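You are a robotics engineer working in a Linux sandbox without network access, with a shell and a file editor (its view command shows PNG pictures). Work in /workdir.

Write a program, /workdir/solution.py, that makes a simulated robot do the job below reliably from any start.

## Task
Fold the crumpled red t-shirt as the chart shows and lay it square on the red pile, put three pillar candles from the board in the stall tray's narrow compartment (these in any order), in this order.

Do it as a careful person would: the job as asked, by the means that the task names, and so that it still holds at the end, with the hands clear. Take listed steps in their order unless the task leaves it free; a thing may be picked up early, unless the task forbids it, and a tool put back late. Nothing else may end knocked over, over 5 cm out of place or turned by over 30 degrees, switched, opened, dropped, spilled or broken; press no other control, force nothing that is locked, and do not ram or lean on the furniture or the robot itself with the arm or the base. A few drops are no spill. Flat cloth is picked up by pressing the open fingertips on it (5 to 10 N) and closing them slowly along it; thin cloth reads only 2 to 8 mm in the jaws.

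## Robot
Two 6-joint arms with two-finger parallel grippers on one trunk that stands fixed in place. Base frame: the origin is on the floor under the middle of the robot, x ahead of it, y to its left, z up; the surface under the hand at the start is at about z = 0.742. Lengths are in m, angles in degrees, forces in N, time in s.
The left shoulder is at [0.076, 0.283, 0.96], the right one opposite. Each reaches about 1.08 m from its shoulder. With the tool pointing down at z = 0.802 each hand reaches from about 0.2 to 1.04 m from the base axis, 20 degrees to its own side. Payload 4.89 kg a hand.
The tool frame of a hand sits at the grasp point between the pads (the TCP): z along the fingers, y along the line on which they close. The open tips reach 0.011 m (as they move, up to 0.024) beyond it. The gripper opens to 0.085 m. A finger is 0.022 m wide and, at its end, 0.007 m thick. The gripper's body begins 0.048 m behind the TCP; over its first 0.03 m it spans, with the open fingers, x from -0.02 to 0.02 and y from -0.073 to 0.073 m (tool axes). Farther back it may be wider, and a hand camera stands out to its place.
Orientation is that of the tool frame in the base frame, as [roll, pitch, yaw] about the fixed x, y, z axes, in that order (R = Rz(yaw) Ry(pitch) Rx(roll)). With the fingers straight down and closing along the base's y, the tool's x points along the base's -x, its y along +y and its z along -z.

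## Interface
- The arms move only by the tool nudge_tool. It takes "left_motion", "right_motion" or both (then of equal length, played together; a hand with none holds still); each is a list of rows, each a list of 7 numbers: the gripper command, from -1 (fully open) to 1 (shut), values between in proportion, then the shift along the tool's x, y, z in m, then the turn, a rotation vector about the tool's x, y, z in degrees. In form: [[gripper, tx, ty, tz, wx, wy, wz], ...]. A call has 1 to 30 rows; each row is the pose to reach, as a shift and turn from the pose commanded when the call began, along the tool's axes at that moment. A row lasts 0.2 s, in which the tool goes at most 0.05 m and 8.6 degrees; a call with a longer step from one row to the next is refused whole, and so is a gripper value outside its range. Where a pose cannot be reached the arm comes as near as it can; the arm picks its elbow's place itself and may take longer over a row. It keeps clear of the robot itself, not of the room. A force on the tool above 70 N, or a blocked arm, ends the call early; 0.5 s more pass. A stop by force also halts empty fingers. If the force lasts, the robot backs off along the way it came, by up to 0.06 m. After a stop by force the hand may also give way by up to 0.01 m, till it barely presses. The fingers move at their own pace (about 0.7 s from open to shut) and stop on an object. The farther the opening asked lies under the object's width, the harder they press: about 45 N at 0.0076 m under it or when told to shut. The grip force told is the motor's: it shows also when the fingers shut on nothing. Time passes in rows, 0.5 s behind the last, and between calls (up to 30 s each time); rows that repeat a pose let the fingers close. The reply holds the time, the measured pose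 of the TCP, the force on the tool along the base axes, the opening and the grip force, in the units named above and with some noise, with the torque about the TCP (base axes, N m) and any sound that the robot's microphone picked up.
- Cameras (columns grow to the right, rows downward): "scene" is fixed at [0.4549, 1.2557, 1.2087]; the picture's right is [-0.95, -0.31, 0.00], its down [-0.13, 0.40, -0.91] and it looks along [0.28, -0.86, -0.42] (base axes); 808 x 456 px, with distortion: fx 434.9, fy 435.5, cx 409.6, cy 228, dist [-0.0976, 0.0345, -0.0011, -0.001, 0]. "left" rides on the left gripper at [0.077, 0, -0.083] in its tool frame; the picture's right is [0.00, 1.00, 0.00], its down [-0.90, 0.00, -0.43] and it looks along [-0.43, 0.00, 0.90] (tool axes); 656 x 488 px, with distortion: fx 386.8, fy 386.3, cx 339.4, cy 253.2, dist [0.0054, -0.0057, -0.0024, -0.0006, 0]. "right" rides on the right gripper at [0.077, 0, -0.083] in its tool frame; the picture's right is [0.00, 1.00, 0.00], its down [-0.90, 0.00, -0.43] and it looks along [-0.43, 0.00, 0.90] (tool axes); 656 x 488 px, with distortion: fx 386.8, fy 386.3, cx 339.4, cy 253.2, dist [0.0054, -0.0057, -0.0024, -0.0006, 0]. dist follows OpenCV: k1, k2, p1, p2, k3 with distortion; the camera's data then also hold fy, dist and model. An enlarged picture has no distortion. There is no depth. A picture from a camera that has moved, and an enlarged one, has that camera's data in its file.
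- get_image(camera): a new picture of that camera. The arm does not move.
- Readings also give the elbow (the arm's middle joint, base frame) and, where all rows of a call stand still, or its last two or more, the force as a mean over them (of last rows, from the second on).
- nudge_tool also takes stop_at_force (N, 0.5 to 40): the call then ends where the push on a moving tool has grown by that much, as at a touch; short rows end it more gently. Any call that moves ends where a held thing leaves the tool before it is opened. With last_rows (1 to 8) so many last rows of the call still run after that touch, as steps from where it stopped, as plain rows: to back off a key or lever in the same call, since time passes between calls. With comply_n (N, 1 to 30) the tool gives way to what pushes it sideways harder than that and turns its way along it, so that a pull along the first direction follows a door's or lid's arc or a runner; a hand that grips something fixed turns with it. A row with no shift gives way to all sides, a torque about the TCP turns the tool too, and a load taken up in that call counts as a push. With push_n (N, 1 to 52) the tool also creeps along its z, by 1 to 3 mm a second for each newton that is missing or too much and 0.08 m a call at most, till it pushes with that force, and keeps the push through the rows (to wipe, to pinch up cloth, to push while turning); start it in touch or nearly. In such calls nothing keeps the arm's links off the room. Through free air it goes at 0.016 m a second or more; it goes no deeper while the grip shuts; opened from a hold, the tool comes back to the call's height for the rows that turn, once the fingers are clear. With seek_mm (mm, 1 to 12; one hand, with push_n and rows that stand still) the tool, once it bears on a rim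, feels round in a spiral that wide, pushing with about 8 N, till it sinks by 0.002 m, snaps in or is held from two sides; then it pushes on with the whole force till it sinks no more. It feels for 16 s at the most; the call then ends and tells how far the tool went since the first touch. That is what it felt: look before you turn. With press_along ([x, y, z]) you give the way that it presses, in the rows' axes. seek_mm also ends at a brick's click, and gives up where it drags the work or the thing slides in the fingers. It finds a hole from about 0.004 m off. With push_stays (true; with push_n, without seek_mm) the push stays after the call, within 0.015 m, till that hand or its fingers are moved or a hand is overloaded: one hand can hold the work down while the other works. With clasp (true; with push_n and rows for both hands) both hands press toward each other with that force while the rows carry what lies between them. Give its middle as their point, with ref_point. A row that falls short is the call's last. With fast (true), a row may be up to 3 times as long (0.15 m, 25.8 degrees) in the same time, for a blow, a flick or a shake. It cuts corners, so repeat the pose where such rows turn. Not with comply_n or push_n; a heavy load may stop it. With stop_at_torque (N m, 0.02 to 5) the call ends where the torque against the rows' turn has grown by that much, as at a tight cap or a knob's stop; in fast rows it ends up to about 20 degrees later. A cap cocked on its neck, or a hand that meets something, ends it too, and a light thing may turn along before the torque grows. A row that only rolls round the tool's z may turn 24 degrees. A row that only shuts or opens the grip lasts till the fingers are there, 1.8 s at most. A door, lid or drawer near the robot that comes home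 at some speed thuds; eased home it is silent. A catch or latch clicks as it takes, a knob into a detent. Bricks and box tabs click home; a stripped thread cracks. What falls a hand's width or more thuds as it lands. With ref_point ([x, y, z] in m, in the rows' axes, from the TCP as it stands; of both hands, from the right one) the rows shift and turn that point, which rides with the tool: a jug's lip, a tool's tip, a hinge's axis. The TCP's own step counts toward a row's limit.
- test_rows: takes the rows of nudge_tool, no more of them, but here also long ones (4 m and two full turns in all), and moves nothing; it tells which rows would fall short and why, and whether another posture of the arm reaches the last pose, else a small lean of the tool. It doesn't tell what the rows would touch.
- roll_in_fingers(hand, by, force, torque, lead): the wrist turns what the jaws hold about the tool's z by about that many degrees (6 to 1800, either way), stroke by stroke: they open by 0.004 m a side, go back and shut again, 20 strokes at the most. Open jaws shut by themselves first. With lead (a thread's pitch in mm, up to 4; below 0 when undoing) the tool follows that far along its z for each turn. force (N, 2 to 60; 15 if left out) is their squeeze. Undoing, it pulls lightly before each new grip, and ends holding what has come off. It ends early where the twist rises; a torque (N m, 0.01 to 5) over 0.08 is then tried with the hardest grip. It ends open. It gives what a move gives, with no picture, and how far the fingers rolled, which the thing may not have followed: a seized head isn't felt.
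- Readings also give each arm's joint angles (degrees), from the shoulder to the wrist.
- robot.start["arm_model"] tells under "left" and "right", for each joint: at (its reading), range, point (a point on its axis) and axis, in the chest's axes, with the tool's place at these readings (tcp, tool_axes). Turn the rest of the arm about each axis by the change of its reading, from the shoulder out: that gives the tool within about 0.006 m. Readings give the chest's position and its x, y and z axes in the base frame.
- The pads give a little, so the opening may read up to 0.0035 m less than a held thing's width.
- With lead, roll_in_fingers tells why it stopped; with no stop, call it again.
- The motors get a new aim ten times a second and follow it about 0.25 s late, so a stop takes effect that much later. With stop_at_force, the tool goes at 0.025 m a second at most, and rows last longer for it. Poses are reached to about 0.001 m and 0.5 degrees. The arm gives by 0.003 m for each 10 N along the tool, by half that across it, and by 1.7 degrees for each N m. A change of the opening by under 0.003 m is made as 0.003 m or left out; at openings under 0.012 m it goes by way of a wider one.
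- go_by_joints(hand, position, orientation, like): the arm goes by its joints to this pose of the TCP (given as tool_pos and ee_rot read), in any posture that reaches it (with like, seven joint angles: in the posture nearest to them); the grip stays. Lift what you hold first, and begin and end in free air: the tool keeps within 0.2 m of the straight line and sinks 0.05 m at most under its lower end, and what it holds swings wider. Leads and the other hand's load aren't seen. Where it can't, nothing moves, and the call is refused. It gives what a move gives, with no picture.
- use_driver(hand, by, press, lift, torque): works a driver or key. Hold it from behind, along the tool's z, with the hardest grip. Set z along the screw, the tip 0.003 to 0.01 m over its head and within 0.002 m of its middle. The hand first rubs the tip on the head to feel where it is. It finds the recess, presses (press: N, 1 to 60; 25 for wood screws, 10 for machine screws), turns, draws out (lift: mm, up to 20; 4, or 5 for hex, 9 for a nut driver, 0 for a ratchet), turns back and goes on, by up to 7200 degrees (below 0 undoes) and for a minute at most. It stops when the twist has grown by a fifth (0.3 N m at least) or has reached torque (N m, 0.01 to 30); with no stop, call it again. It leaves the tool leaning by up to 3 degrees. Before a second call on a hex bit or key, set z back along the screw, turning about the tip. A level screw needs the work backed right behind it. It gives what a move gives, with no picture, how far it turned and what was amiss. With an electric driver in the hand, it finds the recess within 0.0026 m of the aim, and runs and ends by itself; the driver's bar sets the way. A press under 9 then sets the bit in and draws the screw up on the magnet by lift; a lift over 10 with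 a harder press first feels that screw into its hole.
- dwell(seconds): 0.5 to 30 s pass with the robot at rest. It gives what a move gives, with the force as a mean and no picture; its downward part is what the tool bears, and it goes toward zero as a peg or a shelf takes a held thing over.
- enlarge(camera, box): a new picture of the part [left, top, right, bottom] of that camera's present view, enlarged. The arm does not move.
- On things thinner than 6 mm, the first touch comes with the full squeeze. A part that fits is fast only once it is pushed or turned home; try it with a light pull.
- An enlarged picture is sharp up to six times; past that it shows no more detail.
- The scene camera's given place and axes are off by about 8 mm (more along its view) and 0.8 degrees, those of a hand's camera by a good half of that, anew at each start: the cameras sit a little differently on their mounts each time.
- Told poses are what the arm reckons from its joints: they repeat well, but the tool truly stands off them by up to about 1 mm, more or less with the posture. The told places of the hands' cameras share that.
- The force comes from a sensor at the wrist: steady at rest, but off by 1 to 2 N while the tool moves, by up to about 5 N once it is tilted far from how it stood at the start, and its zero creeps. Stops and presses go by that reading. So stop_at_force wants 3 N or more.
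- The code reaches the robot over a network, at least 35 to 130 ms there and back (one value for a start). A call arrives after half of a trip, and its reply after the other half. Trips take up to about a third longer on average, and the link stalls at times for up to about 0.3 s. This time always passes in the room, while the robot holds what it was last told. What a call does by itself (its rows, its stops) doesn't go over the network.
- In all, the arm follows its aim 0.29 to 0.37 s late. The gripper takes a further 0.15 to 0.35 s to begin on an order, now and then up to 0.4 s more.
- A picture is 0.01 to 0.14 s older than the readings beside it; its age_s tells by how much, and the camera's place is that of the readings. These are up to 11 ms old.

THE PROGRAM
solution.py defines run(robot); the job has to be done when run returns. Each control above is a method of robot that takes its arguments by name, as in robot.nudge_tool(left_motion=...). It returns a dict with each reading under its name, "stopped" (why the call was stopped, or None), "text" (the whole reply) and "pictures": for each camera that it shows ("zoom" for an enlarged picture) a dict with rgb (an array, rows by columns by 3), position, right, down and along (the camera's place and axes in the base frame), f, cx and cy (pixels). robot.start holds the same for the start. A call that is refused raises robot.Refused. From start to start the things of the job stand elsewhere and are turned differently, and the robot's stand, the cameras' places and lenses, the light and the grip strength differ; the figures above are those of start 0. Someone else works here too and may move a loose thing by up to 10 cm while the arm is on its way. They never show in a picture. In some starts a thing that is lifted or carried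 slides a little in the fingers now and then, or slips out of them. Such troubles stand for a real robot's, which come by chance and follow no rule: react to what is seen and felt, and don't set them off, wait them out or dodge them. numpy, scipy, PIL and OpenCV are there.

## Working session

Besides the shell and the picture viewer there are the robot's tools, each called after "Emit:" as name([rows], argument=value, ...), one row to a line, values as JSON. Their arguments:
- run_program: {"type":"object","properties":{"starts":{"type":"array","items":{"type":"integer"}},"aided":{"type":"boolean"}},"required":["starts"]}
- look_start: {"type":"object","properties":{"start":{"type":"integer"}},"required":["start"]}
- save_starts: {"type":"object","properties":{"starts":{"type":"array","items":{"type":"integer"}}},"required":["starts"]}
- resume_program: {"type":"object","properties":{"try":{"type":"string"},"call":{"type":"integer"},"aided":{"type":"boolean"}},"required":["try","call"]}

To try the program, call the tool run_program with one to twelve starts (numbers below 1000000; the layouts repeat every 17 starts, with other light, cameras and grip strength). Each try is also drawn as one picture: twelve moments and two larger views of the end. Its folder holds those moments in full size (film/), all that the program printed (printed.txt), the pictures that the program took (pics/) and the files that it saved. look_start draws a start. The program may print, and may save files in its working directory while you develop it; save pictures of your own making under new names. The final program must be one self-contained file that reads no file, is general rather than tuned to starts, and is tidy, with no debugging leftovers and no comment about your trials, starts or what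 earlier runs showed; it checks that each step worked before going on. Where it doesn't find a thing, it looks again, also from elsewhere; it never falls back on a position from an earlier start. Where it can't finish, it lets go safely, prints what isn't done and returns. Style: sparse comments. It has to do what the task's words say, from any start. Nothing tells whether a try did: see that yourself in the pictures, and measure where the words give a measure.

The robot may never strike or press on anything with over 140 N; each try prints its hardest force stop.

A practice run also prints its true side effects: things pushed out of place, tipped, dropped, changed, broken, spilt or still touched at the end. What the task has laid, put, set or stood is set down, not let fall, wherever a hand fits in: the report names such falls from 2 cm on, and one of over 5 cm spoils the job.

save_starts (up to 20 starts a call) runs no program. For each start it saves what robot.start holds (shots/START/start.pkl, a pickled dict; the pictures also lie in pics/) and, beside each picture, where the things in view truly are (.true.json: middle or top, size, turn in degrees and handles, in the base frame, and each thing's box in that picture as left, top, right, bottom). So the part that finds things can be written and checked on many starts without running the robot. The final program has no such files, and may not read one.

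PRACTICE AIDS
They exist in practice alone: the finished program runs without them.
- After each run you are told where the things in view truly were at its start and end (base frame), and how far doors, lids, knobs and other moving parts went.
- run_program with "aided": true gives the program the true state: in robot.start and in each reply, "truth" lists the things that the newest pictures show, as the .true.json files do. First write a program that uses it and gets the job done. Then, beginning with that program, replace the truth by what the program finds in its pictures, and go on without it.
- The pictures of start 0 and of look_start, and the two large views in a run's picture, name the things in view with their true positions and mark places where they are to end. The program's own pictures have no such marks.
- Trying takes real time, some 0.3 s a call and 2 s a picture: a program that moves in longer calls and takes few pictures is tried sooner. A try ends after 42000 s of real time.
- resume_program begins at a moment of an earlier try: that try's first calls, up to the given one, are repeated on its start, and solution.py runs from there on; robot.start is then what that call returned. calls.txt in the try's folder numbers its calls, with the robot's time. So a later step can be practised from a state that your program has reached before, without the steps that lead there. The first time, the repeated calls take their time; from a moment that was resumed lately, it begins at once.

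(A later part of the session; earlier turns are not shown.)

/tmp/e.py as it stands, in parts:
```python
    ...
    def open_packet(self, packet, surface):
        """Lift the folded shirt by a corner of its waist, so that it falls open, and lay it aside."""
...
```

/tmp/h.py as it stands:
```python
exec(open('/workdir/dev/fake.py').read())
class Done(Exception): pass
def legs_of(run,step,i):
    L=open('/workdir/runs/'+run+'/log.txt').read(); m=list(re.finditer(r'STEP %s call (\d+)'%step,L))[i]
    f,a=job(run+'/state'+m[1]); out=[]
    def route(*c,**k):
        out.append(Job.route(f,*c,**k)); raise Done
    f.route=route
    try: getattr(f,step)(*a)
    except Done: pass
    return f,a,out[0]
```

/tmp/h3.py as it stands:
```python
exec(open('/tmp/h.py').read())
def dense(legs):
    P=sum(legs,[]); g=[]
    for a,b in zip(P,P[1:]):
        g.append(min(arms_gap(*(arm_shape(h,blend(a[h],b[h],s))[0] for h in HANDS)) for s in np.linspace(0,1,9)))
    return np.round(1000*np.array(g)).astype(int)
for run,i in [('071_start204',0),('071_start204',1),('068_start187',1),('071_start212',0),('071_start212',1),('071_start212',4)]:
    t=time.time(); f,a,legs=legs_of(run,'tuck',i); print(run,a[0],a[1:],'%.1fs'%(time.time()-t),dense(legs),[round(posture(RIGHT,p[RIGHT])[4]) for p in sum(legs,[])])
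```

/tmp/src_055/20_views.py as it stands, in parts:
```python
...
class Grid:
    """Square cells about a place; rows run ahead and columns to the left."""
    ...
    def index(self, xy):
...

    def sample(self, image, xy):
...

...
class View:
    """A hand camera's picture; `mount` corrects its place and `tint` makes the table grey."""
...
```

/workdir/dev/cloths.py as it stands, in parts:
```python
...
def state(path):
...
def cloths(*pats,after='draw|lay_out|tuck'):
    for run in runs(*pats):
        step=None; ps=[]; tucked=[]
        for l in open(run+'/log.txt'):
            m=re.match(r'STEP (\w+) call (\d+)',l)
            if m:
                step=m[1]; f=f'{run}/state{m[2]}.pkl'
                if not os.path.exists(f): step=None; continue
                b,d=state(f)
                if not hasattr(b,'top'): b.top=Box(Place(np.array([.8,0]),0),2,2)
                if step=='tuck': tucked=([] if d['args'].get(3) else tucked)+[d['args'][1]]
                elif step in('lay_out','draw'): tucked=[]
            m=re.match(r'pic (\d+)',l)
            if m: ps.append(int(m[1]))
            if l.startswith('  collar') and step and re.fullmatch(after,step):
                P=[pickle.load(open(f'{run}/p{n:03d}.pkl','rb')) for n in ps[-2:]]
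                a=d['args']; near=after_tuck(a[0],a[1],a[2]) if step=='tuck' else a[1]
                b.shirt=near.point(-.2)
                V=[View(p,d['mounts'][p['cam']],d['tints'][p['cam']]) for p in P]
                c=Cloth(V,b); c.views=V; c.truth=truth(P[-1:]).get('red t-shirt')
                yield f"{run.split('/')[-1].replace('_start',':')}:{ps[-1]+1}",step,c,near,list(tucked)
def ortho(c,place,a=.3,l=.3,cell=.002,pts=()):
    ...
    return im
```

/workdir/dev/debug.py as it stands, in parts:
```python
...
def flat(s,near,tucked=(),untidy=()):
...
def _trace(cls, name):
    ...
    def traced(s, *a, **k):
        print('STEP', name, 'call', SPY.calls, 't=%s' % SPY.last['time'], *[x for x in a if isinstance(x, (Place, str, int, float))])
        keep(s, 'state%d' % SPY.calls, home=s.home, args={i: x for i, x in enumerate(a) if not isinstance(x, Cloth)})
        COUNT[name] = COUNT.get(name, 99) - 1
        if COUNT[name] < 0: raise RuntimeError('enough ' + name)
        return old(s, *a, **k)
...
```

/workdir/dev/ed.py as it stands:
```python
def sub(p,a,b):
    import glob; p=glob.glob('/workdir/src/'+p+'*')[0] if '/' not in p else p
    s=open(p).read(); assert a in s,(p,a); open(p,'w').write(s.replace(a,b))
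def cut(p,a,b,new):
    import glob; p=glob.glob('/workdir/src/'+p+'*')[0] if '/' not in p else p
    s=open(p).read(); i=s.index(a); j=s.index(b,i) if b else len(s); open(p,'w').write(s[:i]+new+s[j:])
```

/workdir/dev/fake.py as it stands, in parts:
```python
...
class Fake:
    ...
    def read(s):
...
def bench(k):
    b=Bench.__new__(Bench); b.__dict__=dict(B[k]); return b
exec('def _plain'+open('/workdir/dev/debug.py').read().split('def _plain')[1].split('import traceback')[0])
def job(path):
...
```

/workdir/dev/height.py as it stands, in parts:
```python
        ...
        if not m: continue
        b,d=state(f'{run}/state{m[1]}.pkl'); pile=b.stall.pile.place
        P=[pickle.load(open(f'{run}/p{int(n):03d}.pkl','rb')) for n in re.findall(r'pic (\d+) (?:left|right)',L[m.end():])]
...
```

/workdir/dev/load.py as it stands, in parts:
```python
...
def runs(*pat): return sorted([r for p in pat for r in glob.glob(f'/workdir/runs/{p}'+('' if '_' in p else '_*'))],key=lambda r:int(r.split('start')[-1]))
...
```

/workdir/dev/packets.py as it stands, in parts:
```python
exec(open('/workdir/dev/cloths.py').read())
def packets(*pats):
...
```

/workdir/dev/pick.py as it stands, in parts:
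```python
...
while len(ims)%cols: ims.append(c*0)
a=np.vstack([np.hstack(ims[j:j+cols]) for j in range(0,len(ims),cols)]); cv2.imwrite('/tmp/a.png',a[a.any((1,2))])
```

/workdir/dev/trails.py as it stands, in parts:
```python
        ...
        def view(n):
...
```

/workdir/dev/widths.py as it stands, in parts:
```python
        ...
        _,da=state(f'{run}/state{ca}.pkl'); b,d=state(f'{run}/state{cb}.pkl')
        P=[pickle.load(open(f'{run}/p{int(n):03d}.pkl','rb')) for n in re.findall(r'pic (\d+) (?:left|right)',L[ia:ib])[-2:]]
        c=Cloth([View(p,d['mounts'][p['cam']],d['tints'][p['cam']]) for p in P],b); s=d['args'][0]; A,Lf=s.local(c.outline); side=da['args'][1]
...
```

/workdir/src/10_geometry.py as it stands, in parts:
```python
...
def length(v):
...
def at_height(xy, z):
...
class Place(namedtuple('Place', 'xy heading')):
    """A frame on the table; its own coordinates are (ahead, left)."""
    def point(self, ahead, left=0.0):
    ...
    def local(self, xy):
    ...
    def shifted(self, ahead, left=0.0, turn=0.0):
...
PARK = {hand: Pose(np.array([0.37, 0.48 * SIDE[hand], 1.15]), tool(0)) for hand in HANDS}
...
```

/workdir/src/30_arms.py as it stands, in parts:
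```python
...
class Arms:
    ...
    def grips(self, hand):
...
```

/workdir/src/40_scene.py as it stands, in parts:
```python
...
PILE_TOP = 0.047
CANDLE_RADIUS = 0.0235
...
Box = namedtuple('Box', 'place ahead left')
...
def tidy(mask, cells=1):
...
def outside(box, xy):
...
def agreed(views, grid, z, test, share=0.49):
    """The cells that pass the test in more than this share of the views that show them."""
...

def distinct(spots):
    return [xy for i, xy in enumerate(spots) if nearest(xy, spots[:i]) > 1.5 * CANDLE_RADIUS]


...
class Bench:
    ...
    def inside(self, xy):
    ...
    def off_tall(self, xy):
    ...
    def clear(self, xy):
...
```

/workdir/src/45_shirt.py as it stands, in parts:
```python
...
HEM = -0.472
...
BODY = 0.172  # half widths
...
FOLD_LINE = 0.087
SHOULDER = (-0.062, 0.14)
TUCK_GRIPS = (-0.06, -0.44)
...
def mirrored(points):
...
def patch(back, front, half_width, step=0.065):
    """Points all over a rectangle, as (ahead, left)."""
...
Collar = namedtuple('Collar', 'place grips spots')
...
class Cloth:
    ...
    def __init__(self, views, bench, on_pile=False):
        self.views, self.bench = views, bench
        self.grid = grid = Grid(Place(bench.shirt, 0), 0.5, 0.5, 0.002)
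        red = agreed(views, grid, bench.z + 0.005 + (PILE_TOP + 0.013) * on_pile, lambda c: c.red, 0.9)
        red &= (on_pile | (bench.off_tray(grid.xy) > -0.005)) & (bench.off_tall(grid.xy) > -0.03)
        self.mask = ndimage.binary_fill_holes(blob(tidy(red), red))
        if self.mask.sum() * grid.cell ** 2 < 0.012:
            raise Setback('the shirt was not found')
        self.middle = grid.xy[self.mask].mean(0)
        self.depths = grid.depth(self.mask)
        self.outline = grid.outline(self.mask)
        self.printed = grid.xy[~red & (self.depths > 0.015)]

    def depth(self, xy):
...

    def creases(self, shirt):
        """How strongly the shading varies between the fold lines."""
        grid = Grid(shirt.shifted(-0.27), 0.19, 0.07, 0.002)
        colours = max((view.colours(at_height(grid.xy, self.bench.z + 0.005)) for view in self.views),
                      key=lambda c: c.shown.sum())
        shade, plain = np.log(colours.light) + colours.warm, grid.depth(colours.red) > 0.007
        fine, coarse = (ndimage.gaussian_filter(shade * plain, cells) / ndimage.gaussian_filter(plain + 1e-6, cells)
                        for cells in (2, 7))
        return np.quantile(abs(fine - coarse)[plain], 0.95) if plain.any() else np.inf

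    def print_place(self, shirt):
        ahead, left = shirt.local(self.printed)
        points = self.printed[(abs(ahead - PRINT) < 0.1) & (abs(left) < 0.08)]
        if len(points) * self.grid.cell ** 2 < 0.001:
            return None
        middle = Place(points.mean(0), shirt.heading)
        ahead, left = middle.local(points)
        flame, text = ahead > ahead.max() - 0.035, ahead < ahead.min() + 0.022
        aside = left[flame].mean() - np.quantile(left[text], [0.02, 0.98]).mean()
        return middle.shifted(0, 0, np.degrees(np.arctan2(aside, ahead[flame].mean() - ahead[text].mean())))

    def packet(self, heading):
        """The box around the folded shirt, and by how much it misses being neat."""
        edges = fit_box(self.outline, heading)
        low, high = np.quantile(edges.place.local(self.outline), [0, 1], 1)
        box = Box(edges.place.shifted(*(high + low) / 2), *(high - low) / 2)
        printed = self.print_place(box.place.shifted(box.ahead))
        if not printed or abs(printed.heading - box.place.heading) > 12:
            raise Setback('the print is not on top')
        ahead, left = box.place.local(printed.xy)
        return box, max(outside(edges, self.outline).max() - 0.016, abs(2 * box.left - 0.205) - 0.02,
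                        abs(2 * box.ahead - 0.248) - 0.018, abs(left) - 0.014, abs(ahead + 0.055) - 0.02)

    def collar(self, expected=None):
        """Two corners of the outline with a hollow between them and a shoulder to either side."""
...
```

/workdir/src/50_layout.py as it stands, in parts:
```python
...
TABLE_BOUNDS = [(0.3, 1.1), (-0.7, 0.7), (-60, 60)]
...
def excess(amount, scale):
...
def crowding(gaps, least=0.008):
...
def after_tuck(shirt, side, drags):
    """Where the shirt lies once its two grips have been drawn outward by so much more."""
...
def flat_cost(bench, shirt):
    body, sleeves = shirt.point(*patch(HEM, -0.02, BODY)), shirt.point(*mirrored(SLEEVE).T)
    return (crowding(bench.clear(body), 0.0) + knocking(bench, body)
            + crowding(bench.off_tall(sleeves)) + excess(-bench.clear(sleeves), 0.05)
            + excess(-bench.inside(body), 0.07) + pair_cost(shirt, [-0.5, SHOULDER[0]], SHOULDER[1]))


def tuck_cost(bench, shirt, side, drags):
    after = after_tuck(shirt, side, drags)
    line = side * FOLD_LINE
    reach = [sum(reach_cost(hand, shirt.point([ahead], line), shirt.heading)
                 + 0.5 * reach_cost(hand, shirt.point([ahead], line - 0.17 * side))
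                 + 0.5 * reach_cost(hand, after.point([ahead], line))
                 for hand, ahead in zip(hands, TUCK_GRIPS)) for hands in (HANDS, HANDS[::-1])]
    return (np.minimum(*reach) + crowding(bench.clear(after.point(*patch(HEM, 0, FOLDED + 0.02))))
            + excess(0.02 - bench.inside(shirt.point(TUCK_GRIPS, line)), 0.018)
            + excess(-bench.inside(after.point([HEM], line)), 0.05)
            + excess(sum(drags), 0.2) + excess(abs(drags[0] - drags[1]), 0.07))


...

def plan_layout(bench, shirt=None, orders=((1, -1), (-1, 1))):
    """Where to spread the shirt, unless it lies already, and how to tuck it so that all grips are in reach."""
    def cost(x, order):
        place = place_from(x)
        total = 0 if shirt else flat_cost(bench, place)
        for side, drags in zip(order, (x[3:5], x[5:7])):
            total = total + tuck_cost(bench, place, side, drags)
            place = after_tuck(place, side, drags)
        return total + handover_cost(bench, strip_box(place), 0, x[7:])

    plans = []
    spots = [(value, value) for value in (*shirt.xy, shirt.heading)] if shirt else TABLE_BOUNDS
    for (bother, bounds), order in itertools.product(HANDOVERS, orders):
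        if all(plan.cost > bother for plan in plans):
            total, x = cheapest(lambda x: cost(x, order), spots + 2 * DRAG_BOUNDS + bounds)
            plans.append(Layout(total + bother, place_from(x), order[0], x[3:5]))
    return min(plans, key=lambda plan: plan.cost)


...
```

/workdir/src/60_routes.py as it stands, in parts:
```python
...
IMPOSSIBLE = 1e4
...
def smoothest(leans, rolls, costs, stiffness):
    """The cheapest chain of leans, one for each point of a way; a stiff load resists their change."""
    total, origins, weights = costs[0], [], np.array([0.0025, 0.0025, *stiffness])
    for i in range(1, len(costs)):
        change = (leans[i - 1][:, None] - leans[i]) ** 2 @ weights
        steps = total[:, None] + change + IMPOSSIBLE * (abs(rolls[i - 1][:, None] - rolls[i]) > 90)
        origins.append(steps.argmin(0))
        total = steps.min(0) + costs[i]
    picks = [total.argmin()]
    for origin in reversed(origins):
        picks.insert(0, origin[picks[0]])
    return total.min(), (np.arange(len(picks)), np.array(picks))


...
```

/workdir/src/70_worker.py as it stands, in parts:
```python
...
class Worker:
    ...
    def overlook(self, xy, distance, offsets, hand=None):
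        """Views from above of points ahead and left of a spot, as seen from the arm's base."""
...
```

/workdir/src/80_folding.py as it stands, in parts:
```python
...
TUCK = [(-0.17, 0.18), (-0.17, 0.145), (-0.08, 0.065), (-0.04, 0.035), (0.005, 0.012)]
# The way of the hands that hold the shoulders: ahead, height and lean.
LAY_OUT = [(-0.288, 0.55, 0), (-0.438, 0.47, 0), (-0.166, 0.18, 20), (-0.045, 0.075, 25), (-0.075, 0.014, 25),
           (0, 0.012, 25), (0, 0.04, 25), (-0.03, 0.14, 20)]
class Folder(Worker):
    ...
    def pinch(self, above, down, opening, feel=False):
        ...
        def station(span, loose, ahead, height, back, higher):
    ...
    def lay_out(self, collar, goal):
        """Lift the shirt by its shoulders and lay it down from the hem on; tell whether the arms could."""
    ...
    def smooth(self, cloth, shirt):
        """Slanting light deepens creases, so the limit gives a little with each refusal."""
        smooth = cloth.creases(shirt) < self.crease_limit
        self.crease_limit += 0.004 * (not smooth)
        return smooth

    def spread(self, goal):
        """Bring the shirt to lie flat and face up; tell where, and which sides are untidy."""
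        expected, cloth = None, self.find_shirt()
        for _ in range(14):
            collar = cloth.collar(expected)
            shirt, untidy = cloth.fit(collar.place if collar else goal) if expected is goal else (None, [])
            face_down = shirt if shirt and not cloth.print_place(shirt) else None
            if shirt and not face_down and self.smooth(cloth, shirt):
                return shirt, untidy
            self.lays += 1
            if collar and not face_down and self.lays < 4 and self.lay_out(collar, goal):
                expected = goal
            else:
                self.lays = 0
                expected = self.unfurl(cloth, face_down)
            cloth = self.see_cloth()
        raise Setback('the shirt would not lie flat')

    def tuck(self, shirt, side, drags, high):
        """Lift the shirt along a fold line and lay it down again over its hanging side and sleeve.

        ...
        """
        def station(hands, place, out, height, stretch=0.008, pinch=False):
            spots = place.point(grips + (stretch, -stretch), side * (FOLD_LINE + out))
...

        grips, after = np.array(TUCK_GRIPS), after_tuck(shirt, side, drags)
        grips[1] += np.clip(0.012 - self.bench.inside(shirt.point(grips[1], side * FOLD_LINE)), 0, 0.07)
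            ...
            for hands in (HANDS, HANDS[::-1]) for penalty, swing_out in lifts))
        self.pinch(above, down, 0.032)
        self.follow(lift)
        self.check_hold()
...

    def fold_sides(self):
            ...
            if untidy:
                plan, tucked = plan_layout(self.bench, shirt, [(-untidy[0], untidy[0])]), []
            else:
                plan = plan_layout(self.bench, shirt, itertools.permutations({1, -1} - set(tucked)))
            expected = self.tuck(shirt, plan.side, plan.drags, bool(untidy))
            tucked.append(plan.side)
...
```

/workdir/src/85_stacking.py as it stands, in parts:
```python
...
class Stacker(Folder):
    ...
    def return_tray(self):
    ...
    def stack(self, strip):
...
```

```bash
cd /workdir; python3 - <<'E'
import sys; sys.path.insert(0,'dev')
from ed import *
sub('60',"""        change = (leans[i - 1][:, None] - leans[i]) ** 2 @ weights
        steps = total[:, None] + change + IMPOSSIBLE * (abs(rolls[i - 1][:, None] - rolls[i]) > 90)
""","""        change = (leans[i - 1][:, None] - leans[i]) ** 2
        jumps = (abs(rolls[i - 1][:, None] - rolls[i]) > 90) | (change[..., 0] + change[..., 1] > 37 ** 2)
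        steps = total[:, None] + change @ weights + IMPOSSIBLE * jumps
""")
E
python3 /tmp/h3.py
```

```text
071_start204 Place(xy=array([0.9816, 0.301 ]), heading=np.float64(-11.564900288275519)) [-1, array([0.0219, 0.0469]), False] 7.3s [ 42  44  57  57  65  65  70  82 100  72] [31, 27, 39, 40, 40, 29, 26, 26, 27, 27, 27]
071_start204 Place(xy=array([0.9725, 0.255 ]), heading=np.float64(-8.286041047460659)) [1, array([0., 0.]), False] 4.8s [25 10 39 39 43 50 47 47 64 53] [-53, -31, -19, -7, 7, 11, 33, 31, 38, 38, 46]
068_start187 Place(xy=array([0.9722, 0.2699]), heading=np.float64(-6.143124631180297)) [1, array([0.    , 0.0027]), False] 4.7s [32 13 47 51 48 48 51 63 56 51] [-52, -30, -10, 0, 7, 11, 17, 24, 23, 23, 31]
071_start212 Place(xy=array([0.8774, 0.3682]), heading=np.float64(-14.146140279543344)) [-1, array([0.0445, 0.0909]), True] 8.4s [40 40 46 46 67 72 79 79 97 53] [21, 10, 22, 33, 33, 23, 23, 21, 22, 22, 22]
071_start212 Place(xy=array([0.8579, 0.2962]), heading=np.float64(-8.575431924480311)) [1, array([0.0781, 0.    ]), True] 9.3s [41 34 43 56 14 14 58 58 58 53 54 65 70 72 83] [17, -6, 17, 31, 44, 53, 41, 32, 27, 27, 17, 17, 17, 19, 28, 38]
071_start212 Place(xy=array([0.8612, 0.3128]), heading=np.float64(-6.660982638550203)) [1, array([0., 0.]), False] 2.9s [40 36 47 60 54 54 65 70 72 73] [17, -6, 18, 28, 28, 18, 17, 17, 17, 26, 35]
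```

```bash
cd /workdir; python3 - <<'E'
import sys; sys.path.insert(0,'dev')
from ed import *
cut('45',"    def creases(self, shirt):","        shade, plain",'''    def creases(self, box):
        """How strongly the shading varies."""
        grid = Grid(*box, 0.002)
        colours = max((view.colours(at_height(grid.xy, self.z)) for view in self.views), key=lambda c: c.shown.sum())
''')
sub('45',"""        self.views, self.bench = views, bench
""","""        self.views, self.bench, self.z = views, bench, bench.z + 0.005 + (PILE_TOP + 0.013) * on_pile
""")
sub('45',"agreed(views, grid, bench.z + 0.005 + (PILE_TOP + 0.013) * on_pile,","agreed(views, grid, self.z,")
sub('80',"cloth.creases(shirt) <","cloth.creases(Box(shirt.shifted(-0.27), 0.19, 0.07)) <")
E
cat > /tmp/p1.py <<'E'
exec(open('/workdir/dev/packets.py').read())
ims=[];seen=set()
for n,c,pile in list(packets('066','067','068','070','071'))[::-1]:
    try: box,fault=c.packet(pile.place.heading)
    except Setback: continue
    key=(n[:7],int(n[8:])//60)
    if key in seen: continue
    seen.add(key)
    w=[round(1000*c.creases(Box(box.place.shifted(a),h,l))) for a,h,l in ((-.025,.07,.07),(0,.095,.07),(.07,.025,.07))]
    c.bench.z+=.06; im=ortho(c,box.place,.135,.125,.00125)[::-1,::-1,::-1].copy(); cv2.putText(im,n[4:]+' %d %d %d'%tuple(w),(2,12),0,.45,(0,255,255),1,cv2.LINE_AA); cv2.putText(im,'%d'%(1000*fault),(2,210),0,.45,(0,255,255),1,cv2.LINE_AA); ims.append(im)
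while len(ims)%8: ims.append(im*0)
cv2.imwrite('/tmp/a.png',np.vstack([np.hstack(ims[j:j+8]) for j in range(0,len(ims),8)]))
E
python3 /tmp/p1.py
```

```text
(no output)
```

View /tmp/a.png

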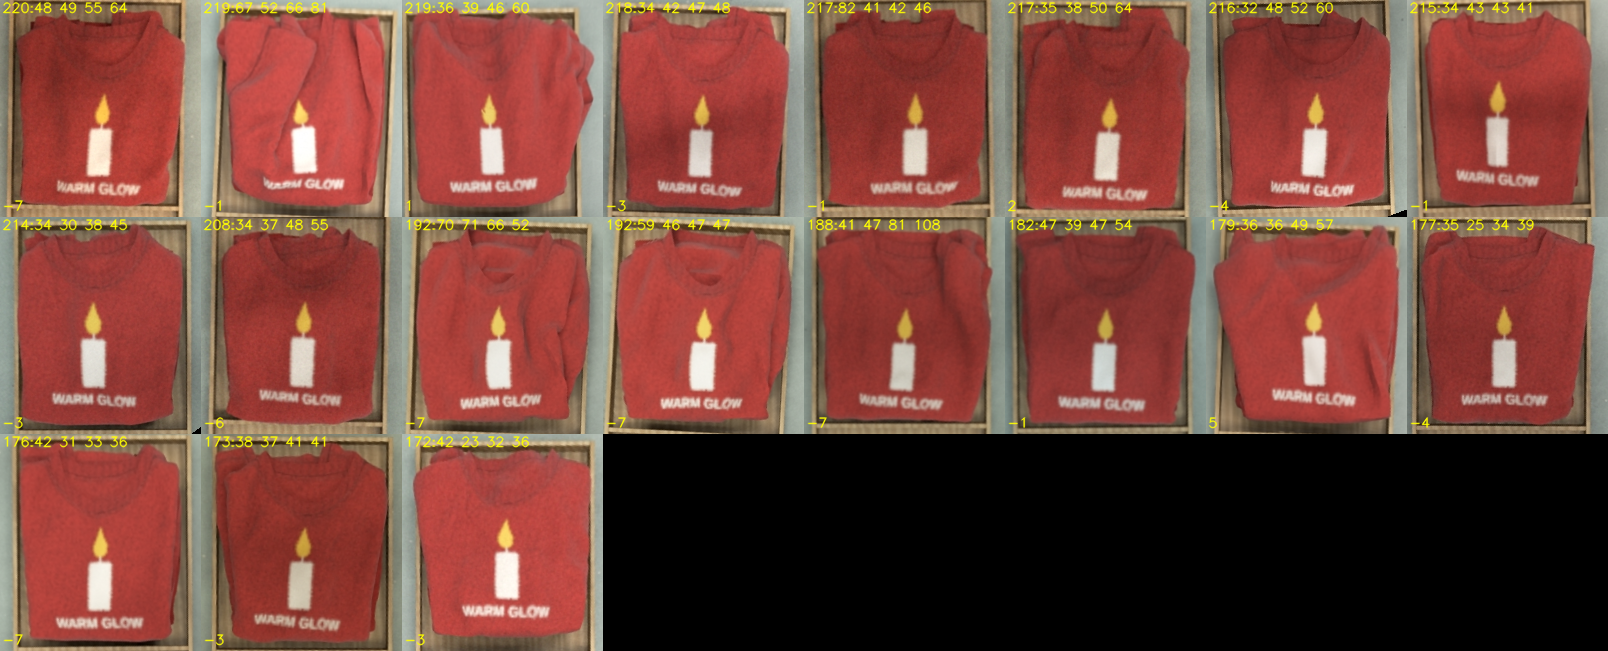

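```bash
cd /workdir; cat > /tmp/p2.py <<'E'
exec(open('/workdir/dev/packets.py').read())
D=[]
for n,c,pile in packets('066','067','068','070','071'):
    try: box,fault=c.packet(pile.place.heading)
    except Setback: continue
    g=Grid(box.place,.09,.072,.002); k=c.views[0].colours(at_height(g.xy,c.z)); a,l=box.place.local(g.xy)
    D.append((n[4:],k,g.depth(k.red)>.007,np.hypot(a-.11,l)>.074))
bad=lambda n:n in('219:64','219:67','188:39','188:41','188:38')
print([d[0] for d in D if d[0][:3] in('219','188','192')])
res=[]
for ch in 'rg':
 for s1,s2 in [((1,1),(3,3)),((4,1),(4,3)),((7,1),(7,3)),((3,.7),(3,2)),((4,1),(4,2)),((2,2),(4,4))]:
  for q in (.95,.98,.995):
   for ex in (0,1):
    v={}
    for n,k,ok,nc in D:
        sh=np.log(k.light)+k.warm*(ch=='r'); ok=ok&nc if ex else ok
        G=lambda s:ndimage.gaussian_filter(sh*ok,s)/ndimage.gaussian_filter(ok+1e-6,s)
        v[n]=round(1000*np.quantile(abs(G(s1)-G(s2))[ok],q))
    b=[v[n] for n in v if bad(n)]; g=sorted((v[n],n) for n in v if n[:3] not in('219','188','192','179'))
    res.append((round(min(b)/g[-1][0],2),ch,s1,s2,q,ex,b,g[len(g)//2][0],g[-3:],[v[n] for n in v if n[:3] in('192','179')]))
for r in sorted(res,reverse=True)[:10]: print(r)
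E
python3 /tmp/p2.py
```

```text
['188:34', '188:36', '188:39', '188:41', '192:51', '192:53', '192:56', '192:59', '192:62', '192:64', '192:67', '192:70', '219:30', '219:33', '219:36', '219:64', '219:67']
(2.21, 'r', (7, 1), (7, 3), 0.995, 0, [87, 79, 73, 73], 22, [(31, '217:32'), (31, '220:45'), (33, '217:35')], [13, 15, 13, 25, 17, 17, 24, 29, 58, 57, 62, 76])
(1.96, 'r', (4, 1), (4, 2), 0.995, 0, [52, 49, 56, 59], 14, [(23, '217:29'), (23, '217:32'), (25, '217:35')], [11, 12, 10, 15, 12, 12, 18, 23, 36, 36, 40, 52])
(1.91, 'r', (3, 0.7), (3, 2), 0.995, 0, [68, 67, 80, 83], 22, [(32, '217:29'), (33, '217:32'), (35, '217:35')], [16, 18, 16, 21, 19, 18, 25, 32, 48, 48, 53, 73])
(1.88, 'r', (4, 1), (4, 3), 0.995, 0, [96, 87, 81, 93], 25, [(38, '217:29'), (41, '217:32'), (43, '217:35')], [19, 20, 17, 27, 22, 21, 34, 40, 63, 63, 71, 90])
(1.88, 'r', (4, 1), (4, 2), 0.995, 1, [41, 32, 40, 47], 12, [(17, '216:29'), (17, '216:32'), (17, '220:45')], [9, 9, 9, 15, 10, 11, 19, 24, 38, 39, 43, 55])
(1.83, 'r', (3, 0.7), (3, 2), 0.995, 1, [52, 42, 55, 64], 17, [(22, '220:48'), (23, '216:29'), (23, '216:32')], [13, 13, 12, 21, 15, 16, 27, 34, 50, 52, 57, 76])
(1.71, 'r', (4, 1), (4, 3), 0.995, 1, [74, 60, 64, 69], 22, [(33, '216:32'), (34, '216:29'), (35, '220:45')], [15, 15, 15, 29, 19, 20, 36, 41, 67, 66, 75, 93])
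(1.64, 'r', (7, 1), (7, 3), 0.995, 1, [66, 58, 54, 57], 20, [(31, '220:48'), (33, '216:29'), (33, '220:45')], [14, 14, 13, 29, 14, 16, 26, 31, 60, 61, 64, 83])
(1.59, 'g', (7, 1), (7, 3), 0.995, 0, [68, 54, 92, 95], 20, [(33, '182:47'), (33, '217:35'), (34, '220:45')], [12, 14, 15, 25, 15, 16, 21, 23, 24, 65, 28, 43])
(1.5, 'r', (4, 1), (4, 3), 0.98, 0, [48, 46, 42, 44], 19, [(27, '216:32'), (28, '220:45'), (28, '220:48')], [12, 14, 13, 17, 18, 19, 23, 26, 44, 46, 53, 56])
```

```bash
cd /workdir; python3 - <<'E'
import sys; sys.path.insert(0,'dev')
from ed import *
cut('45',"    def creases(self, box):","    def print_place",'''    def creases(self, box, blurs, share):
        """The shading between two blurs that this share of the plain cloth stays under."""
        grid = Grid(*box, 0.002)
        colours = max((view.colours(at_height(grid.xy, self.z)) for view in self.views), key=lambda c: c.shown.sum())
        shade, plain = np.log(colours.light) + colours.warm, grid.depth(colours.red) > 0.007
        fine, coarse = (ndimage.gaussian_filter(shade * plain, blur) / ndimage.gaussian_filter(plain + 1e-6, blur)
                        for blur in blurs)
        return np.quantile(abs(fine - coarse)[plain], share) if plain.any() else np.inf

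''')
sub('80',"cloth.creases(Box(shirt.shifted(-0.27), 0.19, 0.07)) <","cloth.creases(Box(shirt.shifted(-0.27), 0.19, 0.07), [2, 7], 0.95) <")
sub('45',"""        ahead, left = box.place.local(printed.xy)
        return box, max(outside(edges, self.outline).max() - 0.016, abs(2 * box.left - 0.205) - 0.02,
                        abs(2 * box.ahead - 0.248) - 0.018, abs(left) - 0.014, abs(ahead + 0.055) - 0.02)""",
"""        ahead, left = box.place.local(printed.xy)
        ridges = self.creases(Box(box.place, 0.09, 0.072), [(7, 1), (7, 3)], 0.995)
        return box, max(outside(edges, self.outline).max() - 0.016, (ridges - 0.045) / 3,
                        abs(2 * box.left - 0.205) - 0.02, abs(2 * box.ahead - 0.248) - 0.018,
                        abs(left) - 0.014, abs(ahead + 0.055) - 0.02)""")
sub('50',"def tuck_cost(bench",'''def drop_cost(bench, shirt, side):
    """A side that drops open swings wide."""
    swept = shirt.shifted(0, side * BODY).point(*patch(HEM, -0.04, 0.07))
    return crowding(bench.off_tall(swept)) + excess(-bench.clear(swept), 0.05)


def tuck_cost(bench''')
sub('50',"def plan_layout(bench, shirt=None, orders=((1, -1), (-1, 1))):","def plan_layout(bench, shirt=None, orders=((1, -1), (-1, 1)), lifted=False):")
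sub('50',"total = 0 if shirt else flat_cost(bench, place)","total = 0 if shirt else drop_cost(bench, place, -order[0]) if lifted else flat_cost(bench, place)")
cut('80',"    def tuck(self, shirt","        def station(hands, place, out",'''    def tuck(self, shirt, plan, high):
        """Lift the shirt along a fold line and lay it down again over its hanging side and sleeve.

        A high lift also lets the other side drop open, and may take the shirt to a better place.
        """
''')
cut('80',"        grips, after = np.array(TUCK_GRIPS)","        self.pinch(above, down, 0.032)",'''        grips, side, after = np.array(TUCK_GRIPS), plan.side, after_tuck(plan.flat, plan.side, plan.drags)
        grips[1] += np.clip(0.012 - self.bench.inside(shirt.point(grips[1], side * FOLD_LINE)), 0, 0.07)
        above, down, lift, *lay, clear, up = self.route(*((penalty, [
            station(hands, shirt, 0, 0.07, 0), station(hands, shirt, 0, 0, 0, True),
            *(station(hands, plan.flat, *spot) for spot in swing_out + TUCK),
            *(station(hands, after, *spot) for spot in ((-0.015, 0.006), (0.01, 0.014), (0, 0.14)))])
            for hands in (HANDS, HANDS[::-1]) for penalty, swing_out in (HIGH_LIFTS if high else [(0, [])])))
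''')
sub('80',"# The way of the hands that hold the shoulders","HIGH_LIFTS = [(0, [(-0.2, 0.41), (-0.37, 0.37)]), (20, [(-0.2, 0.41), (-0.3, 0.33)]), (60, [])]  # with penalties\n# The way of the hands that hold the shoulders")
sub('80',"plan_layout(self.bench, shirt, [(-untidy[0], untidy[0])]), []","plan_layout(self.bench, None, [(-untidy[0], untidy[0])], lifted=True), []")
sub('80',"self.tuck(shirt, plan.side, plan.drags, bool(untidy))","self.tuck(shirt, plan, bool(untidy))")
sub('80',"""[(-0.288, 0.55, 0), (-0.438, 0.47, 0), (-0.166, 0.18, 20), (-0.045, 0.075, 25), (-0.075, 0.014, 25),""","""[(-0.3, 0.55, 0), (-0.452, 0.46, 0), (-0.183, 0.18, 20), (-0.063, 0.075, 25), (-0.093, 0.014, 25),""")
sub('50',"[-0.5, SHOULDER[0]]","[-0.51, SHOULDER[0]]")
sub('80',"self.lays < 4","self.lays < 3")
sub('/workdir/dev/cloths.py',"if step=='tuck': tucked=","if step=='tuck' and len(d['args'])==3: a=d['args']; d['args']={0:a[1].flat,1:a[1].side,2:a[1].drags,3:a[2]}\n                if step=='tuck': tucked=")
sub('/workdir/dev/debug.py',"*[x for x in a if isinstance(x, (Place, str, int, float))])","*[x.side for x in a if isinstance(x, Layout)], *[x for x in a if isinstance(x, (str, int, float))], *[x for x in a if isinstance(x, Place)])")
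E
cat > /tmp/t3.py <<'E'
exec(open('/workdir/dev/fake.py').read())
import traceback
ST='071_start204/state21 068_start188/state21 067_start172/state21 066_start173/state21 070_start208/state21 071_start209/state21 071_start210/state27 066_start177/state21 071_start212/state21 066_start179/state21 070_start214/state21 070_start215/state21 071_start216/state21 070_start217/state21 071_start218/state21 071_start219/state21 071_start220/state21'.split()
class Cloth:
    def __init__(s,v,b,on_pile=0): s.b=b
    def packet(s,h): return Box(Place(s.b.shirt,h),.124,.105),-1
P=lambda p:(p.xy.round(2).tolist(),round(p.heading))
def guard(tag,fn):
    try: return fn()
    except (Setback,AssertionError) as e: print('   FAIL',tag,e,[x.name for x in traceback.extract_tb(e.__traceback__)][2:]); f.holding=set(); f.robot.P=dict(PARK); f.arms.reading=f.robot.read()
if __name__=='__main__' and 't3' in sys.argv[0]:
  for k in map(int,sys.argv[1:] or range(17)):
    f,_=job(ST[k]); b=f.bench; f.robot.w=.006; top=[0]
    fo=f.follow
    def follow(*legs,**kw): top[0]=max(top[0],*(p.tip[2]-b.z for l in legs for p in l[-1].values())); fo(*legs,**kw)
    f.follow=follow
    f.see_stall=lambda beside=None: f.overlook(b.stall.tray.xy,.56,[(0,0)])
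    L=plan_layout(b); print(k,'cost %.1f'%L.cost,P(L.flat),L.side,end=' ')
    def lay(): assert f.lay_out(Collar(L.flat,L.flat.point(-.06,[.14,-.14]),mirrored(np.array([SHOULDER]))),L.flat)
    guard('lay',lay)
    for u in (1,-1):
        H=plan_layout(b,None,[(-u,u)],True); top[0]=0; guard('high%d'%-u,lambda:f.tuck(L.flat,H,True)); print('| high',-u,'%.1f'%H.cost,np.round(L.flat.local(H.flat.xy),2),round(H.flat.heading-L.flat.heading),'top %.2f'%top[0],end=' ')
    print(flush=True)
    def rest():
        q=f.tuck(L.flat,L,False); q=f.tuck(q,plan_layout(b,q,[(-L.side,)]),False); f.stack(q); f.return_tray(); f.open_packet(b.stall.pile.place,PILE_TOP)
    guard('rest',rest)
E
(python3 /tmp/t3.py 0 1 2 3 4 5 6 7 > /tmp/o1 2>&1 &  python3 /tmp/t3.py 8 9 10 11 12 13 14 15 16 > /tmp/o2 2>&1; wait); cat /tmp/o1 /tmp/o2 | cut -c1-330
```

```text
0 cost 33.8 ([0.98, 0.31], -11) -1 | high -1 20.6 [-0.05 -0.48] -16 top 0.41    FAIL high1 the arms found no way ['tuck', 'route', 'best_route', 'best_route']
| high 1 30.4 [0.02 0.03] 21 top 0.00 
   SLACK -0.005 [(array([0.92, 0.36, 0.75]), array([   5.18,    0.75,    0.06,    0.  ,    0.  , -153.66]), np.float64(0.022685385909780167)), (array([0.54, 0.4 , 0.76]), array([  59.69,    0.76,   -0.05,   27.92,  -29.9 , -136.75]), np.float64(0.050215772406913106))] follow follow
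   SLACK -0.005 [(array([0.92, 0.36, 0.75]), array([   5.18,    0.75,    0.06,    0.  ,    0.  , -153.66]), np.float64(0.022685385909780167)), (array([0.54, 0.4 , 0.76]), array([  59.69,    0.76,   -0.05,   27.92,  -29.9 , -136.75]), np.float64(0.050215772406913106))] pinch tuck
   SLACK -0.005 [(array([0.92, 0.36, 0.75]), array([   5.18,    0.75,    0.06,    0.  ,    0.  , -153.66]), np.float64(0.022685385909780167)), (array([0.54, 0.4 , 0.76]), array([  59.69,    0.76,   -0.05,   27.92,  -29.9 , -136.75]), np.float64(0.050215772406913106))] pinch tuck
   SLACK -0.024 [(array([0.92, 0.33, 0.79]), array([   2.68,    0.75,    0.09,    0.  ,    0.  , -156.16]), np.float64(0.01768440049914875)), (array([0.53, 0.37, 0.79]), array([  56.88,    0.68,   -0.05,   41.89,  -22.39, -140.62]), np.float64(0.04875781223318074))] follow follow
1 cost 3.4 ([0.88, 0.03], 1) 1 | high -1 3.4 [ 0.   -0.06] -3 top 0.41 | high 1 3.5 [0.   0.03] -3 top 0.41 
2 cost 6.5 ([1.02, -0.2], -6) -1 | high -1 4.7 [-0.   -0.05] -7 top 0.41 | high 1 5.4 [-0.01 -0.07] -10 top 0.41 
3 cost 4.2 ([0.87, 0.1], 9) -1 | high -1 3.3 [-0.05 -0.06] -11 top 0.41 | high 1 3.4 [-0.05 -0.  ] -12 top 0.41 
4 cost 3.6 ([0.87, 0.01], -18) 1 | high -1 3.5 [-0.01 -0.01] 2 top 0.41 | high 1 3.7 [-0.  0.] -6 top 0.41 
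5 cost 4.8 ([0.87, -0.15], -44) -1 | high -1 4.2 [ 0.01 -0.06] -7 top 0.41 | high 1 4.6 [ 0.01 -0.06] -8 top 0.41 
6 cost 4.4 ([0.88, -0.01], -32) -1 | high -1 4.0 [ 0.01 -0.06] 3 top 0.41 | high 1 4.3 [ 0.   -0.01] 2 top 0.41 
7 cost 3.5 ([0.85, 0.0], 1) -1 | high -1 3.4 [ 0.   -0.03] 1 top 0.41 | high 1 3.5 [-0.05  0.05] 9 top 0.41 
8 cost 21.0 ([0.87, 0.36], -12) -1    SLACK -0.012 [(array([0.8 , 0.49, 1.15]), array([15.65,  0.63,  0.45, -0.  , -0.  ,  6.83]), np.float64(0.03379082518955345)), (array([0.41, 0.43, 1.15]), array([  43.71,    0.74,    0.31,   -2.96,   63.99, -131.96]), np.float64(0.00201227432371887))] follow follow
| high -1 18.5 [-0.01  0.02] 20 top 0.41    FAIL high1 the arms found no way ['tuck', 'route', 'best_route', 'best_route']
| high 1 11.8 [-0.01  0.02] 19 top 0.00 
9 cost 4.3 ([0.99, -0.25], -12) -1 | high -1 2.6 [ 0.01 -0.03] -3 top 0.41 | high 1 3.1 [0.01 0.01] -4 top 0.41 
10 cost 4.8 ([0.91, -0.13], -33) -1 | high -1 3.8 [ 0.01 -0.09] -14 top 0.41 | high 1 4.5 [ 0.01 -0.12] -20 top 0.41 
11 cost 4.8 ([0.94, -0.03], -14) 1 | high -1 4.4 [ 0.  -0.1] -12 top 0.41 | high 1 4.9 [ 0. -0.] 1 top 0.41 
12 cost 2.0 ([0.84, -0.02], -4) 1 | high -1 1.4 [-0.04  0.04] -4 top 0.41 | high 1 1.4 [-0.05  0.01] -8 top 0.41 
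13 cost 3.6 ([0.88, 0.05], 1) 1 | high -1 3.5 [-0.02  0.03] 7 top 0.41 | high 1 3.7 [-0.07  0.01] 5 top 0.41 
14 cost 5.2 ([0.97, -0.03], -7) -1 | high -1 4.6 [ 0.01 -0.12] -21 top 0.41 | high 1 5.5 [-0.    0.06] 1 top 0.41 
15 cost 5.3 ([1.02, -0.2], -10) -1 | high -1 3.1 [ 0.   -0.03] -3 top 0.41 | high 1 3.5 [ 0.   -0.01] 2 top 0.41 
16 cost 3.8 ([0.84, 0.02], 3) 1 | high -1 3.5 [-0.02 -0.04] 8 top 0.41 | high 1 3.4 [-0.03  0.05] 9 top 0.41 
```

```bash
cd /workdir; grep -E '^pic' runs/071_start220/log.txt | tail -14 | cut -c1-60 | head -3; n=$(grep -E '^pic' runs/071_start220/log.txt | tail -1 | cut -d' ' -f2); python3 - <<E
import pickle,cv2,numpy as np
ims=[pickle.load(open('runs/071_start220/p%03d.pkl'%i,'rb')) for i in ($n-6,$n-1)]
print([t for t in ims[0]['truth'] if 'candle' in t['name'] or 'board' in t['name']])
cv2.imwrite('/tmp/a.png',np.hstack([p['rgb'][:,:,::-1] for p in ims]))
E
```

```text
pic 90 right stock_candles/loose_candle/see_candles/overlook
pic 91 right stock_candles/loose_candle/see_candles/overlook
pic 92 right stock_candles/loose_candle/see_candles/overlook
[{'name': 'pillar candle', 'centre': [0.314, 0.421, 0.776], 'size': [0.047, 0.047, 0.075], 'yaw': -15.0, 'tilt': 0, 'foot_top_z': [0.739, 0.814]}, {'name': 'pillar candle', 'centre': [0.337, 0.35, 0.776], 'size': [0.047, 0.047, 0.075], 'yaw': 34.0, 'tilt': 0, 'foot_top_z': [0.739, 0.814]}, {'name': 'pillar candle', 'centre': [0.515, -0.223, 0.757], 'size': [0.047, 0.047, 0.075], 'yaw': 29.0, 'tilt': 90, 'foot_top_z': [0.73, 0.784]}, {'name': 'board', 'centre': [0.592, -0.394, 0.737], 'size': [0.08, 0.22, 0.009], 'yaw': 7.0, 'tilt': 0, 'foot_top_z': [0.733, 0.742]}]
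```

View /tmp/a.png

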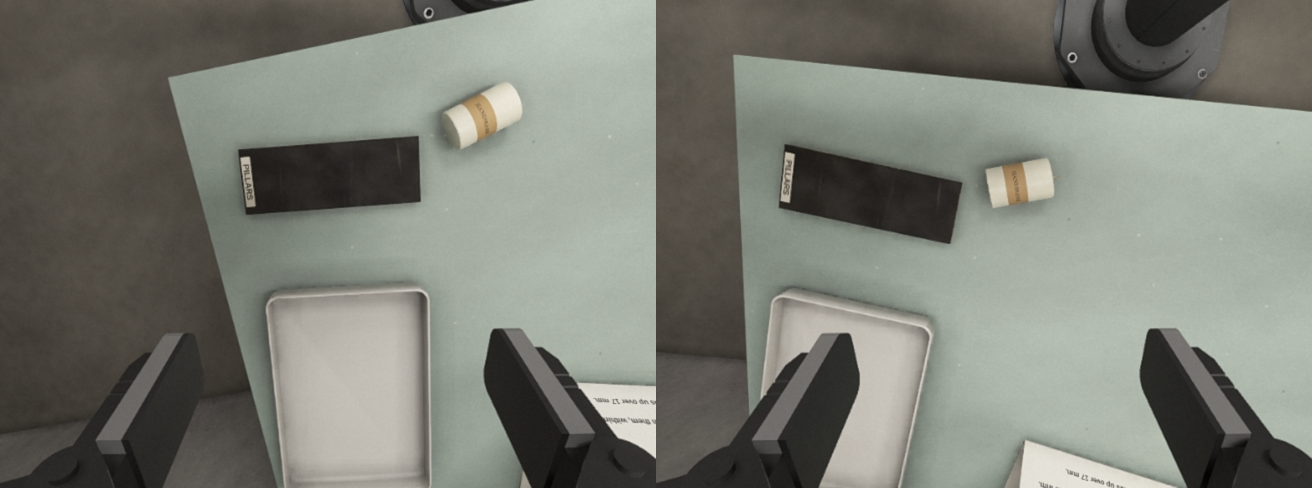

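```bash
cd /workdir; python3 - <<'E'
import sys; sys.path.insert(0,'dev')
from ed import *
sub('50',"total = 0 if shirt else drop_cost(bench, place, -order[0]) if lifted else flat_cost(bench, place)","total = drop_cost(bench, place, -order[0]) if lifted else 0 if shirt else flat_cost(bench, place)")
sub('50',"spots = [(value, value) for value in (*shirt.xy, shirt.heading)] if shirt else TABLE_BOUNDS","play = lifted * np.outer((0.12, 0.12, 15), (-1, 1))\n    spots = list(np.array([*shirt.xy, shirt.heading])[:, None] + play) if shirt else TABLE_BOUNDS")
sub('80',"plan_layout(self.bench, None, [(","plan_layout(self.bench, shirt, [(")
sub('40',"def distinct(spots):",'''def find_fallen_candle(view, grid, table_z):
    """The place of its label, which lies nearer the foot, heading to the wick."""
    def share(mask, back, front):
        return grid.sample(mask, places.point(*patch(back, front, 0.02, 0.005))).mean(-1)

    colours = view.colours(at_height(grid.xy, table_z + 1.6 * CANDLE_RADIUS))
    wax = tidy(colours.shown & ~colours.wood & (abs(colours.warm - 0.1) < 0.06) & (colours.light > 80), 2)
    spots = grid.xy[(grid.depth(tidy(colours.wood)) > 0.005) & (grid.depth(wax) > -0.015)]
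    headings = np.arange(0, 360, 5)
    places = Place(spots[:, None, None], headings[:, None])
    score = (share(wax, -0.03, -0.013) * share(colours.wood, -0.009, 0.009) * share(wax, 0.013, 0.041)
             - 0.3 * share(wax, -0.041, -0.035))
    if score.max(initial=0) < 0.5:
        return None
    spot, heading = np.unravel_index(score.argmax(), score.shape)
    return Place(spots[spot], headings[heading])


def distinct(spots):''')
E
cat > /tmp/c1.py <<'E'
exec(open('/workdir/dev/cloths.py').read())
import inspect
s=open('/workdir/src/40_scene.py').read(); s=s[s.index('def find_fallen'):s.index('def distinct')].replace("    if score.max(initial=0) < 0.5:","    global SC,WAX; SC=score.max(initial=0); WAX=wax,colours\n    if SC<.2:"); exec(s)
for run in runs('068','069','070','071'):
    L=open(run+'/log.txt').read(); m=re.search(r'STEP stock_candles call (\d+)',L)
    if not m: continue
    b,d=state(f'{run}/state{m[1]}.pkl'); o=[]; t0=time.time()
    for n in re.findall(r'pic (\d+) \w+ .*see_candles',L[m.end():])[:22]:
        p=pickle.load(open(f'{run}/p{int(n):03d}.pkl','rb')); v=View(p,d['mounts'][p['cam']],d['tints'][p['cam']])
        r=find_fallen_candle(v,Grid(Place(v.eye[:2],0),.25,.25,.002),b.z)
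        if r: o.append((n,round(float(SC),2),r.xy.round(3).tolist(),int(r.heading),round(float(length(r.xy-v.eye[:2])),2)))
    print(run[-12:],'%.1f'%(time.time()-t0),o)
E
python3 /tmp/c1.py; cat /tmp/cand.py
```

```text
069_start104 4.0 [('34', 0.27, [0.738, 0.195], 260, 0.07)]
069_start136 3.5 [('23', 0.25, [0.703, 0.776], 80, 0.08), ('29', 0.25, [0.685, 0.696], 80, 0.04)]
069_start141 1.9 [('17', 0.25, [0.832, 0.721], 225, 0.22), ('29', 0.49, [0.977, 0.5], 225, 0.18)]
068_start188 12.1 [('55', 0.34, [0.476, 0.437], 275, 0.04), ('59', 0.79, [0.482, 0.294], 90, 0.1), ('62', 0.78, [0.481, 0.31], 270, 0.14), ('65', 0.81, [0.482, 0.293], 90, 0.1), ('68', 0.78, [0.481, 0.309], 270, 0.14), ('71', 0.8, [0.481, 0.294], 90, 0.1), ('74', 0.77, [0.481, 0.31], 270, 0.14), ('77', 0.79, [0.48, 0.293], 90, 0.1), ('80', 0.76, [0.481, 0.308], 270, 0.14)]
069_start188 3.3 [('23', 0.33, [0.473, 0.432], 95, 0.04), ('29', 0.34, [0.473, 0.437], 275, 0.04)]
068_start192 1.6 [('88', 0.48, [0.972, 0.501], 225, 0.18)]
069_start200 3.1 [('23', 0.32, [0.399, 0.403], 110, 0.04), ('29', 0.34, [0.399, 0.402], 110, 0.04)]
069_start201 3.4 [('23', 0.22, [0.657, 0.482], 70, 0.03), ('29', 0.31, [0.631, 0.407], 70, 0.05)]
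069_start202 3.5 [('23', 0.36, [0.726, 0.264], 70, 0.05), ('29', 0.36, [0.727, 0.263], 70, 0.05)]
069_start203 3.1 [('23', 0.46, [0.328, 0.395], 295, 0.2), ('29', 0.47, [0.329, 0.395], 295, 0.2)]
070_start208 5.1 [('39', 0.68, [0.376, 0.692], 260, 0.26), ('43', 0.66, [0.376, 0.692], 255, 0.26), ('47', 0.67, [0.371, 0.693], 260, 0.27), ('51', 0.67, [0.378, 0.691], 255, 0.26)]
070_start214 3.9 [('47', 0.4, [0.864, 0.477], 45, 0.14), ('51', 0.39, [0.865, 0.478], 45, 0.14)]
070_start215 2.7 [('47', 0.28, [0.654, 0.451], 260, 0.04), ('51', 0.29, [0.653, 0.445], 80, 0.04)]
071_start216 5.1 [('35', 0.72, [0.295, 0.698], 255, 0.26), ('39', 0.74, [0.299, 0.698], 260, 0.26), ('43', 0.72, [0.301, 0.697], 260, 0.26), ('47', 0.74, [0.3, 0.698], 255, 0.26)]
070_start217 3.3 [('95', 0.25, [0.406, 0.398], 110, 0.04), ('99', 0.33, [0.429, 0.323], 105, 0.04)]
071_start218 3.9 [('39', 0.36, [0.477, 0.598], 270, 0.23), ('43', 0.35, [0.477, 0.6], 275, 0.23), ('47', 0.34, [0.661, 0.487], 250, 0.04), ('51', 0.34, [0.659, 0.482], 70, 0.04)]
071_start219 3.6 [('78', 0.34, [0.73, 0.27], 250, 0.05), ('82', 0.37, [0.729, 0.266], 70, 0.05)]
071_start220 5.7 [('61', 0.46, [0.331, 0.398], 115, 0.2), ('65', 0.47, [0.328, 0.397], 115, 0.2), ('69', 0.45, [0.328, 0.398], 115, 0.2), ('70', 0.62, [0.516, -0.227], 300, 0.17), ('71', 0.87, [0.518, -0.229], 120, 0.09), ('73', 0.46, [0.328, 0.397], 115, 0.2), ('75', 0.92, [0.516, -0.227], 120, 0.03), ('78', 0.46, [0.329, 0.398], 115, 0.2), ('79', 0.63, [0.516, -0.229], 120, 0.17), ('80', 0.91, [0.519, -0.229], 120, 0.09), ('82', 0.47, [0.328, 0.397], 115, 0.2)]
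def in_hand(job, hand, tag):
    r = SPY.get_image(camera=hand); tip, R = job.arms.pose(hand); tcp = tip - TIP * R[:, 2]
    cs = [t for t in r['truth'] if t['name'] == 'pillar candle']
    t = min(cs, key=lambda t: length(t['centre'] - tcp), default=None)
    print('HELD', tag, hand, t and (np.round(1000 * R.T @ (t['centre'] - tcp)), t['tilt']), job.arms.width(hand))
_grasp, _set_down = Job.grasp, Job.set_down
def grasp(s, down, *a): _grasp(s, down, *a); in_hand(s, *down[-1], 'grasp')
def set_down(s, hand, *a): in_hand(s, hand, 'over'); _set_down(s, hand, *a)
Job.grasp, Job.set_down = grasp, set_down
def main(robot):
    LIMIT[0] = 2; job = Job(robot); job.survey(); job.see_stall = lambda: Job.see_stall(job, Box(Place(job.bench.shirt, 0), .01, .01)); job.attempt(job.stock_candles, 3)
```

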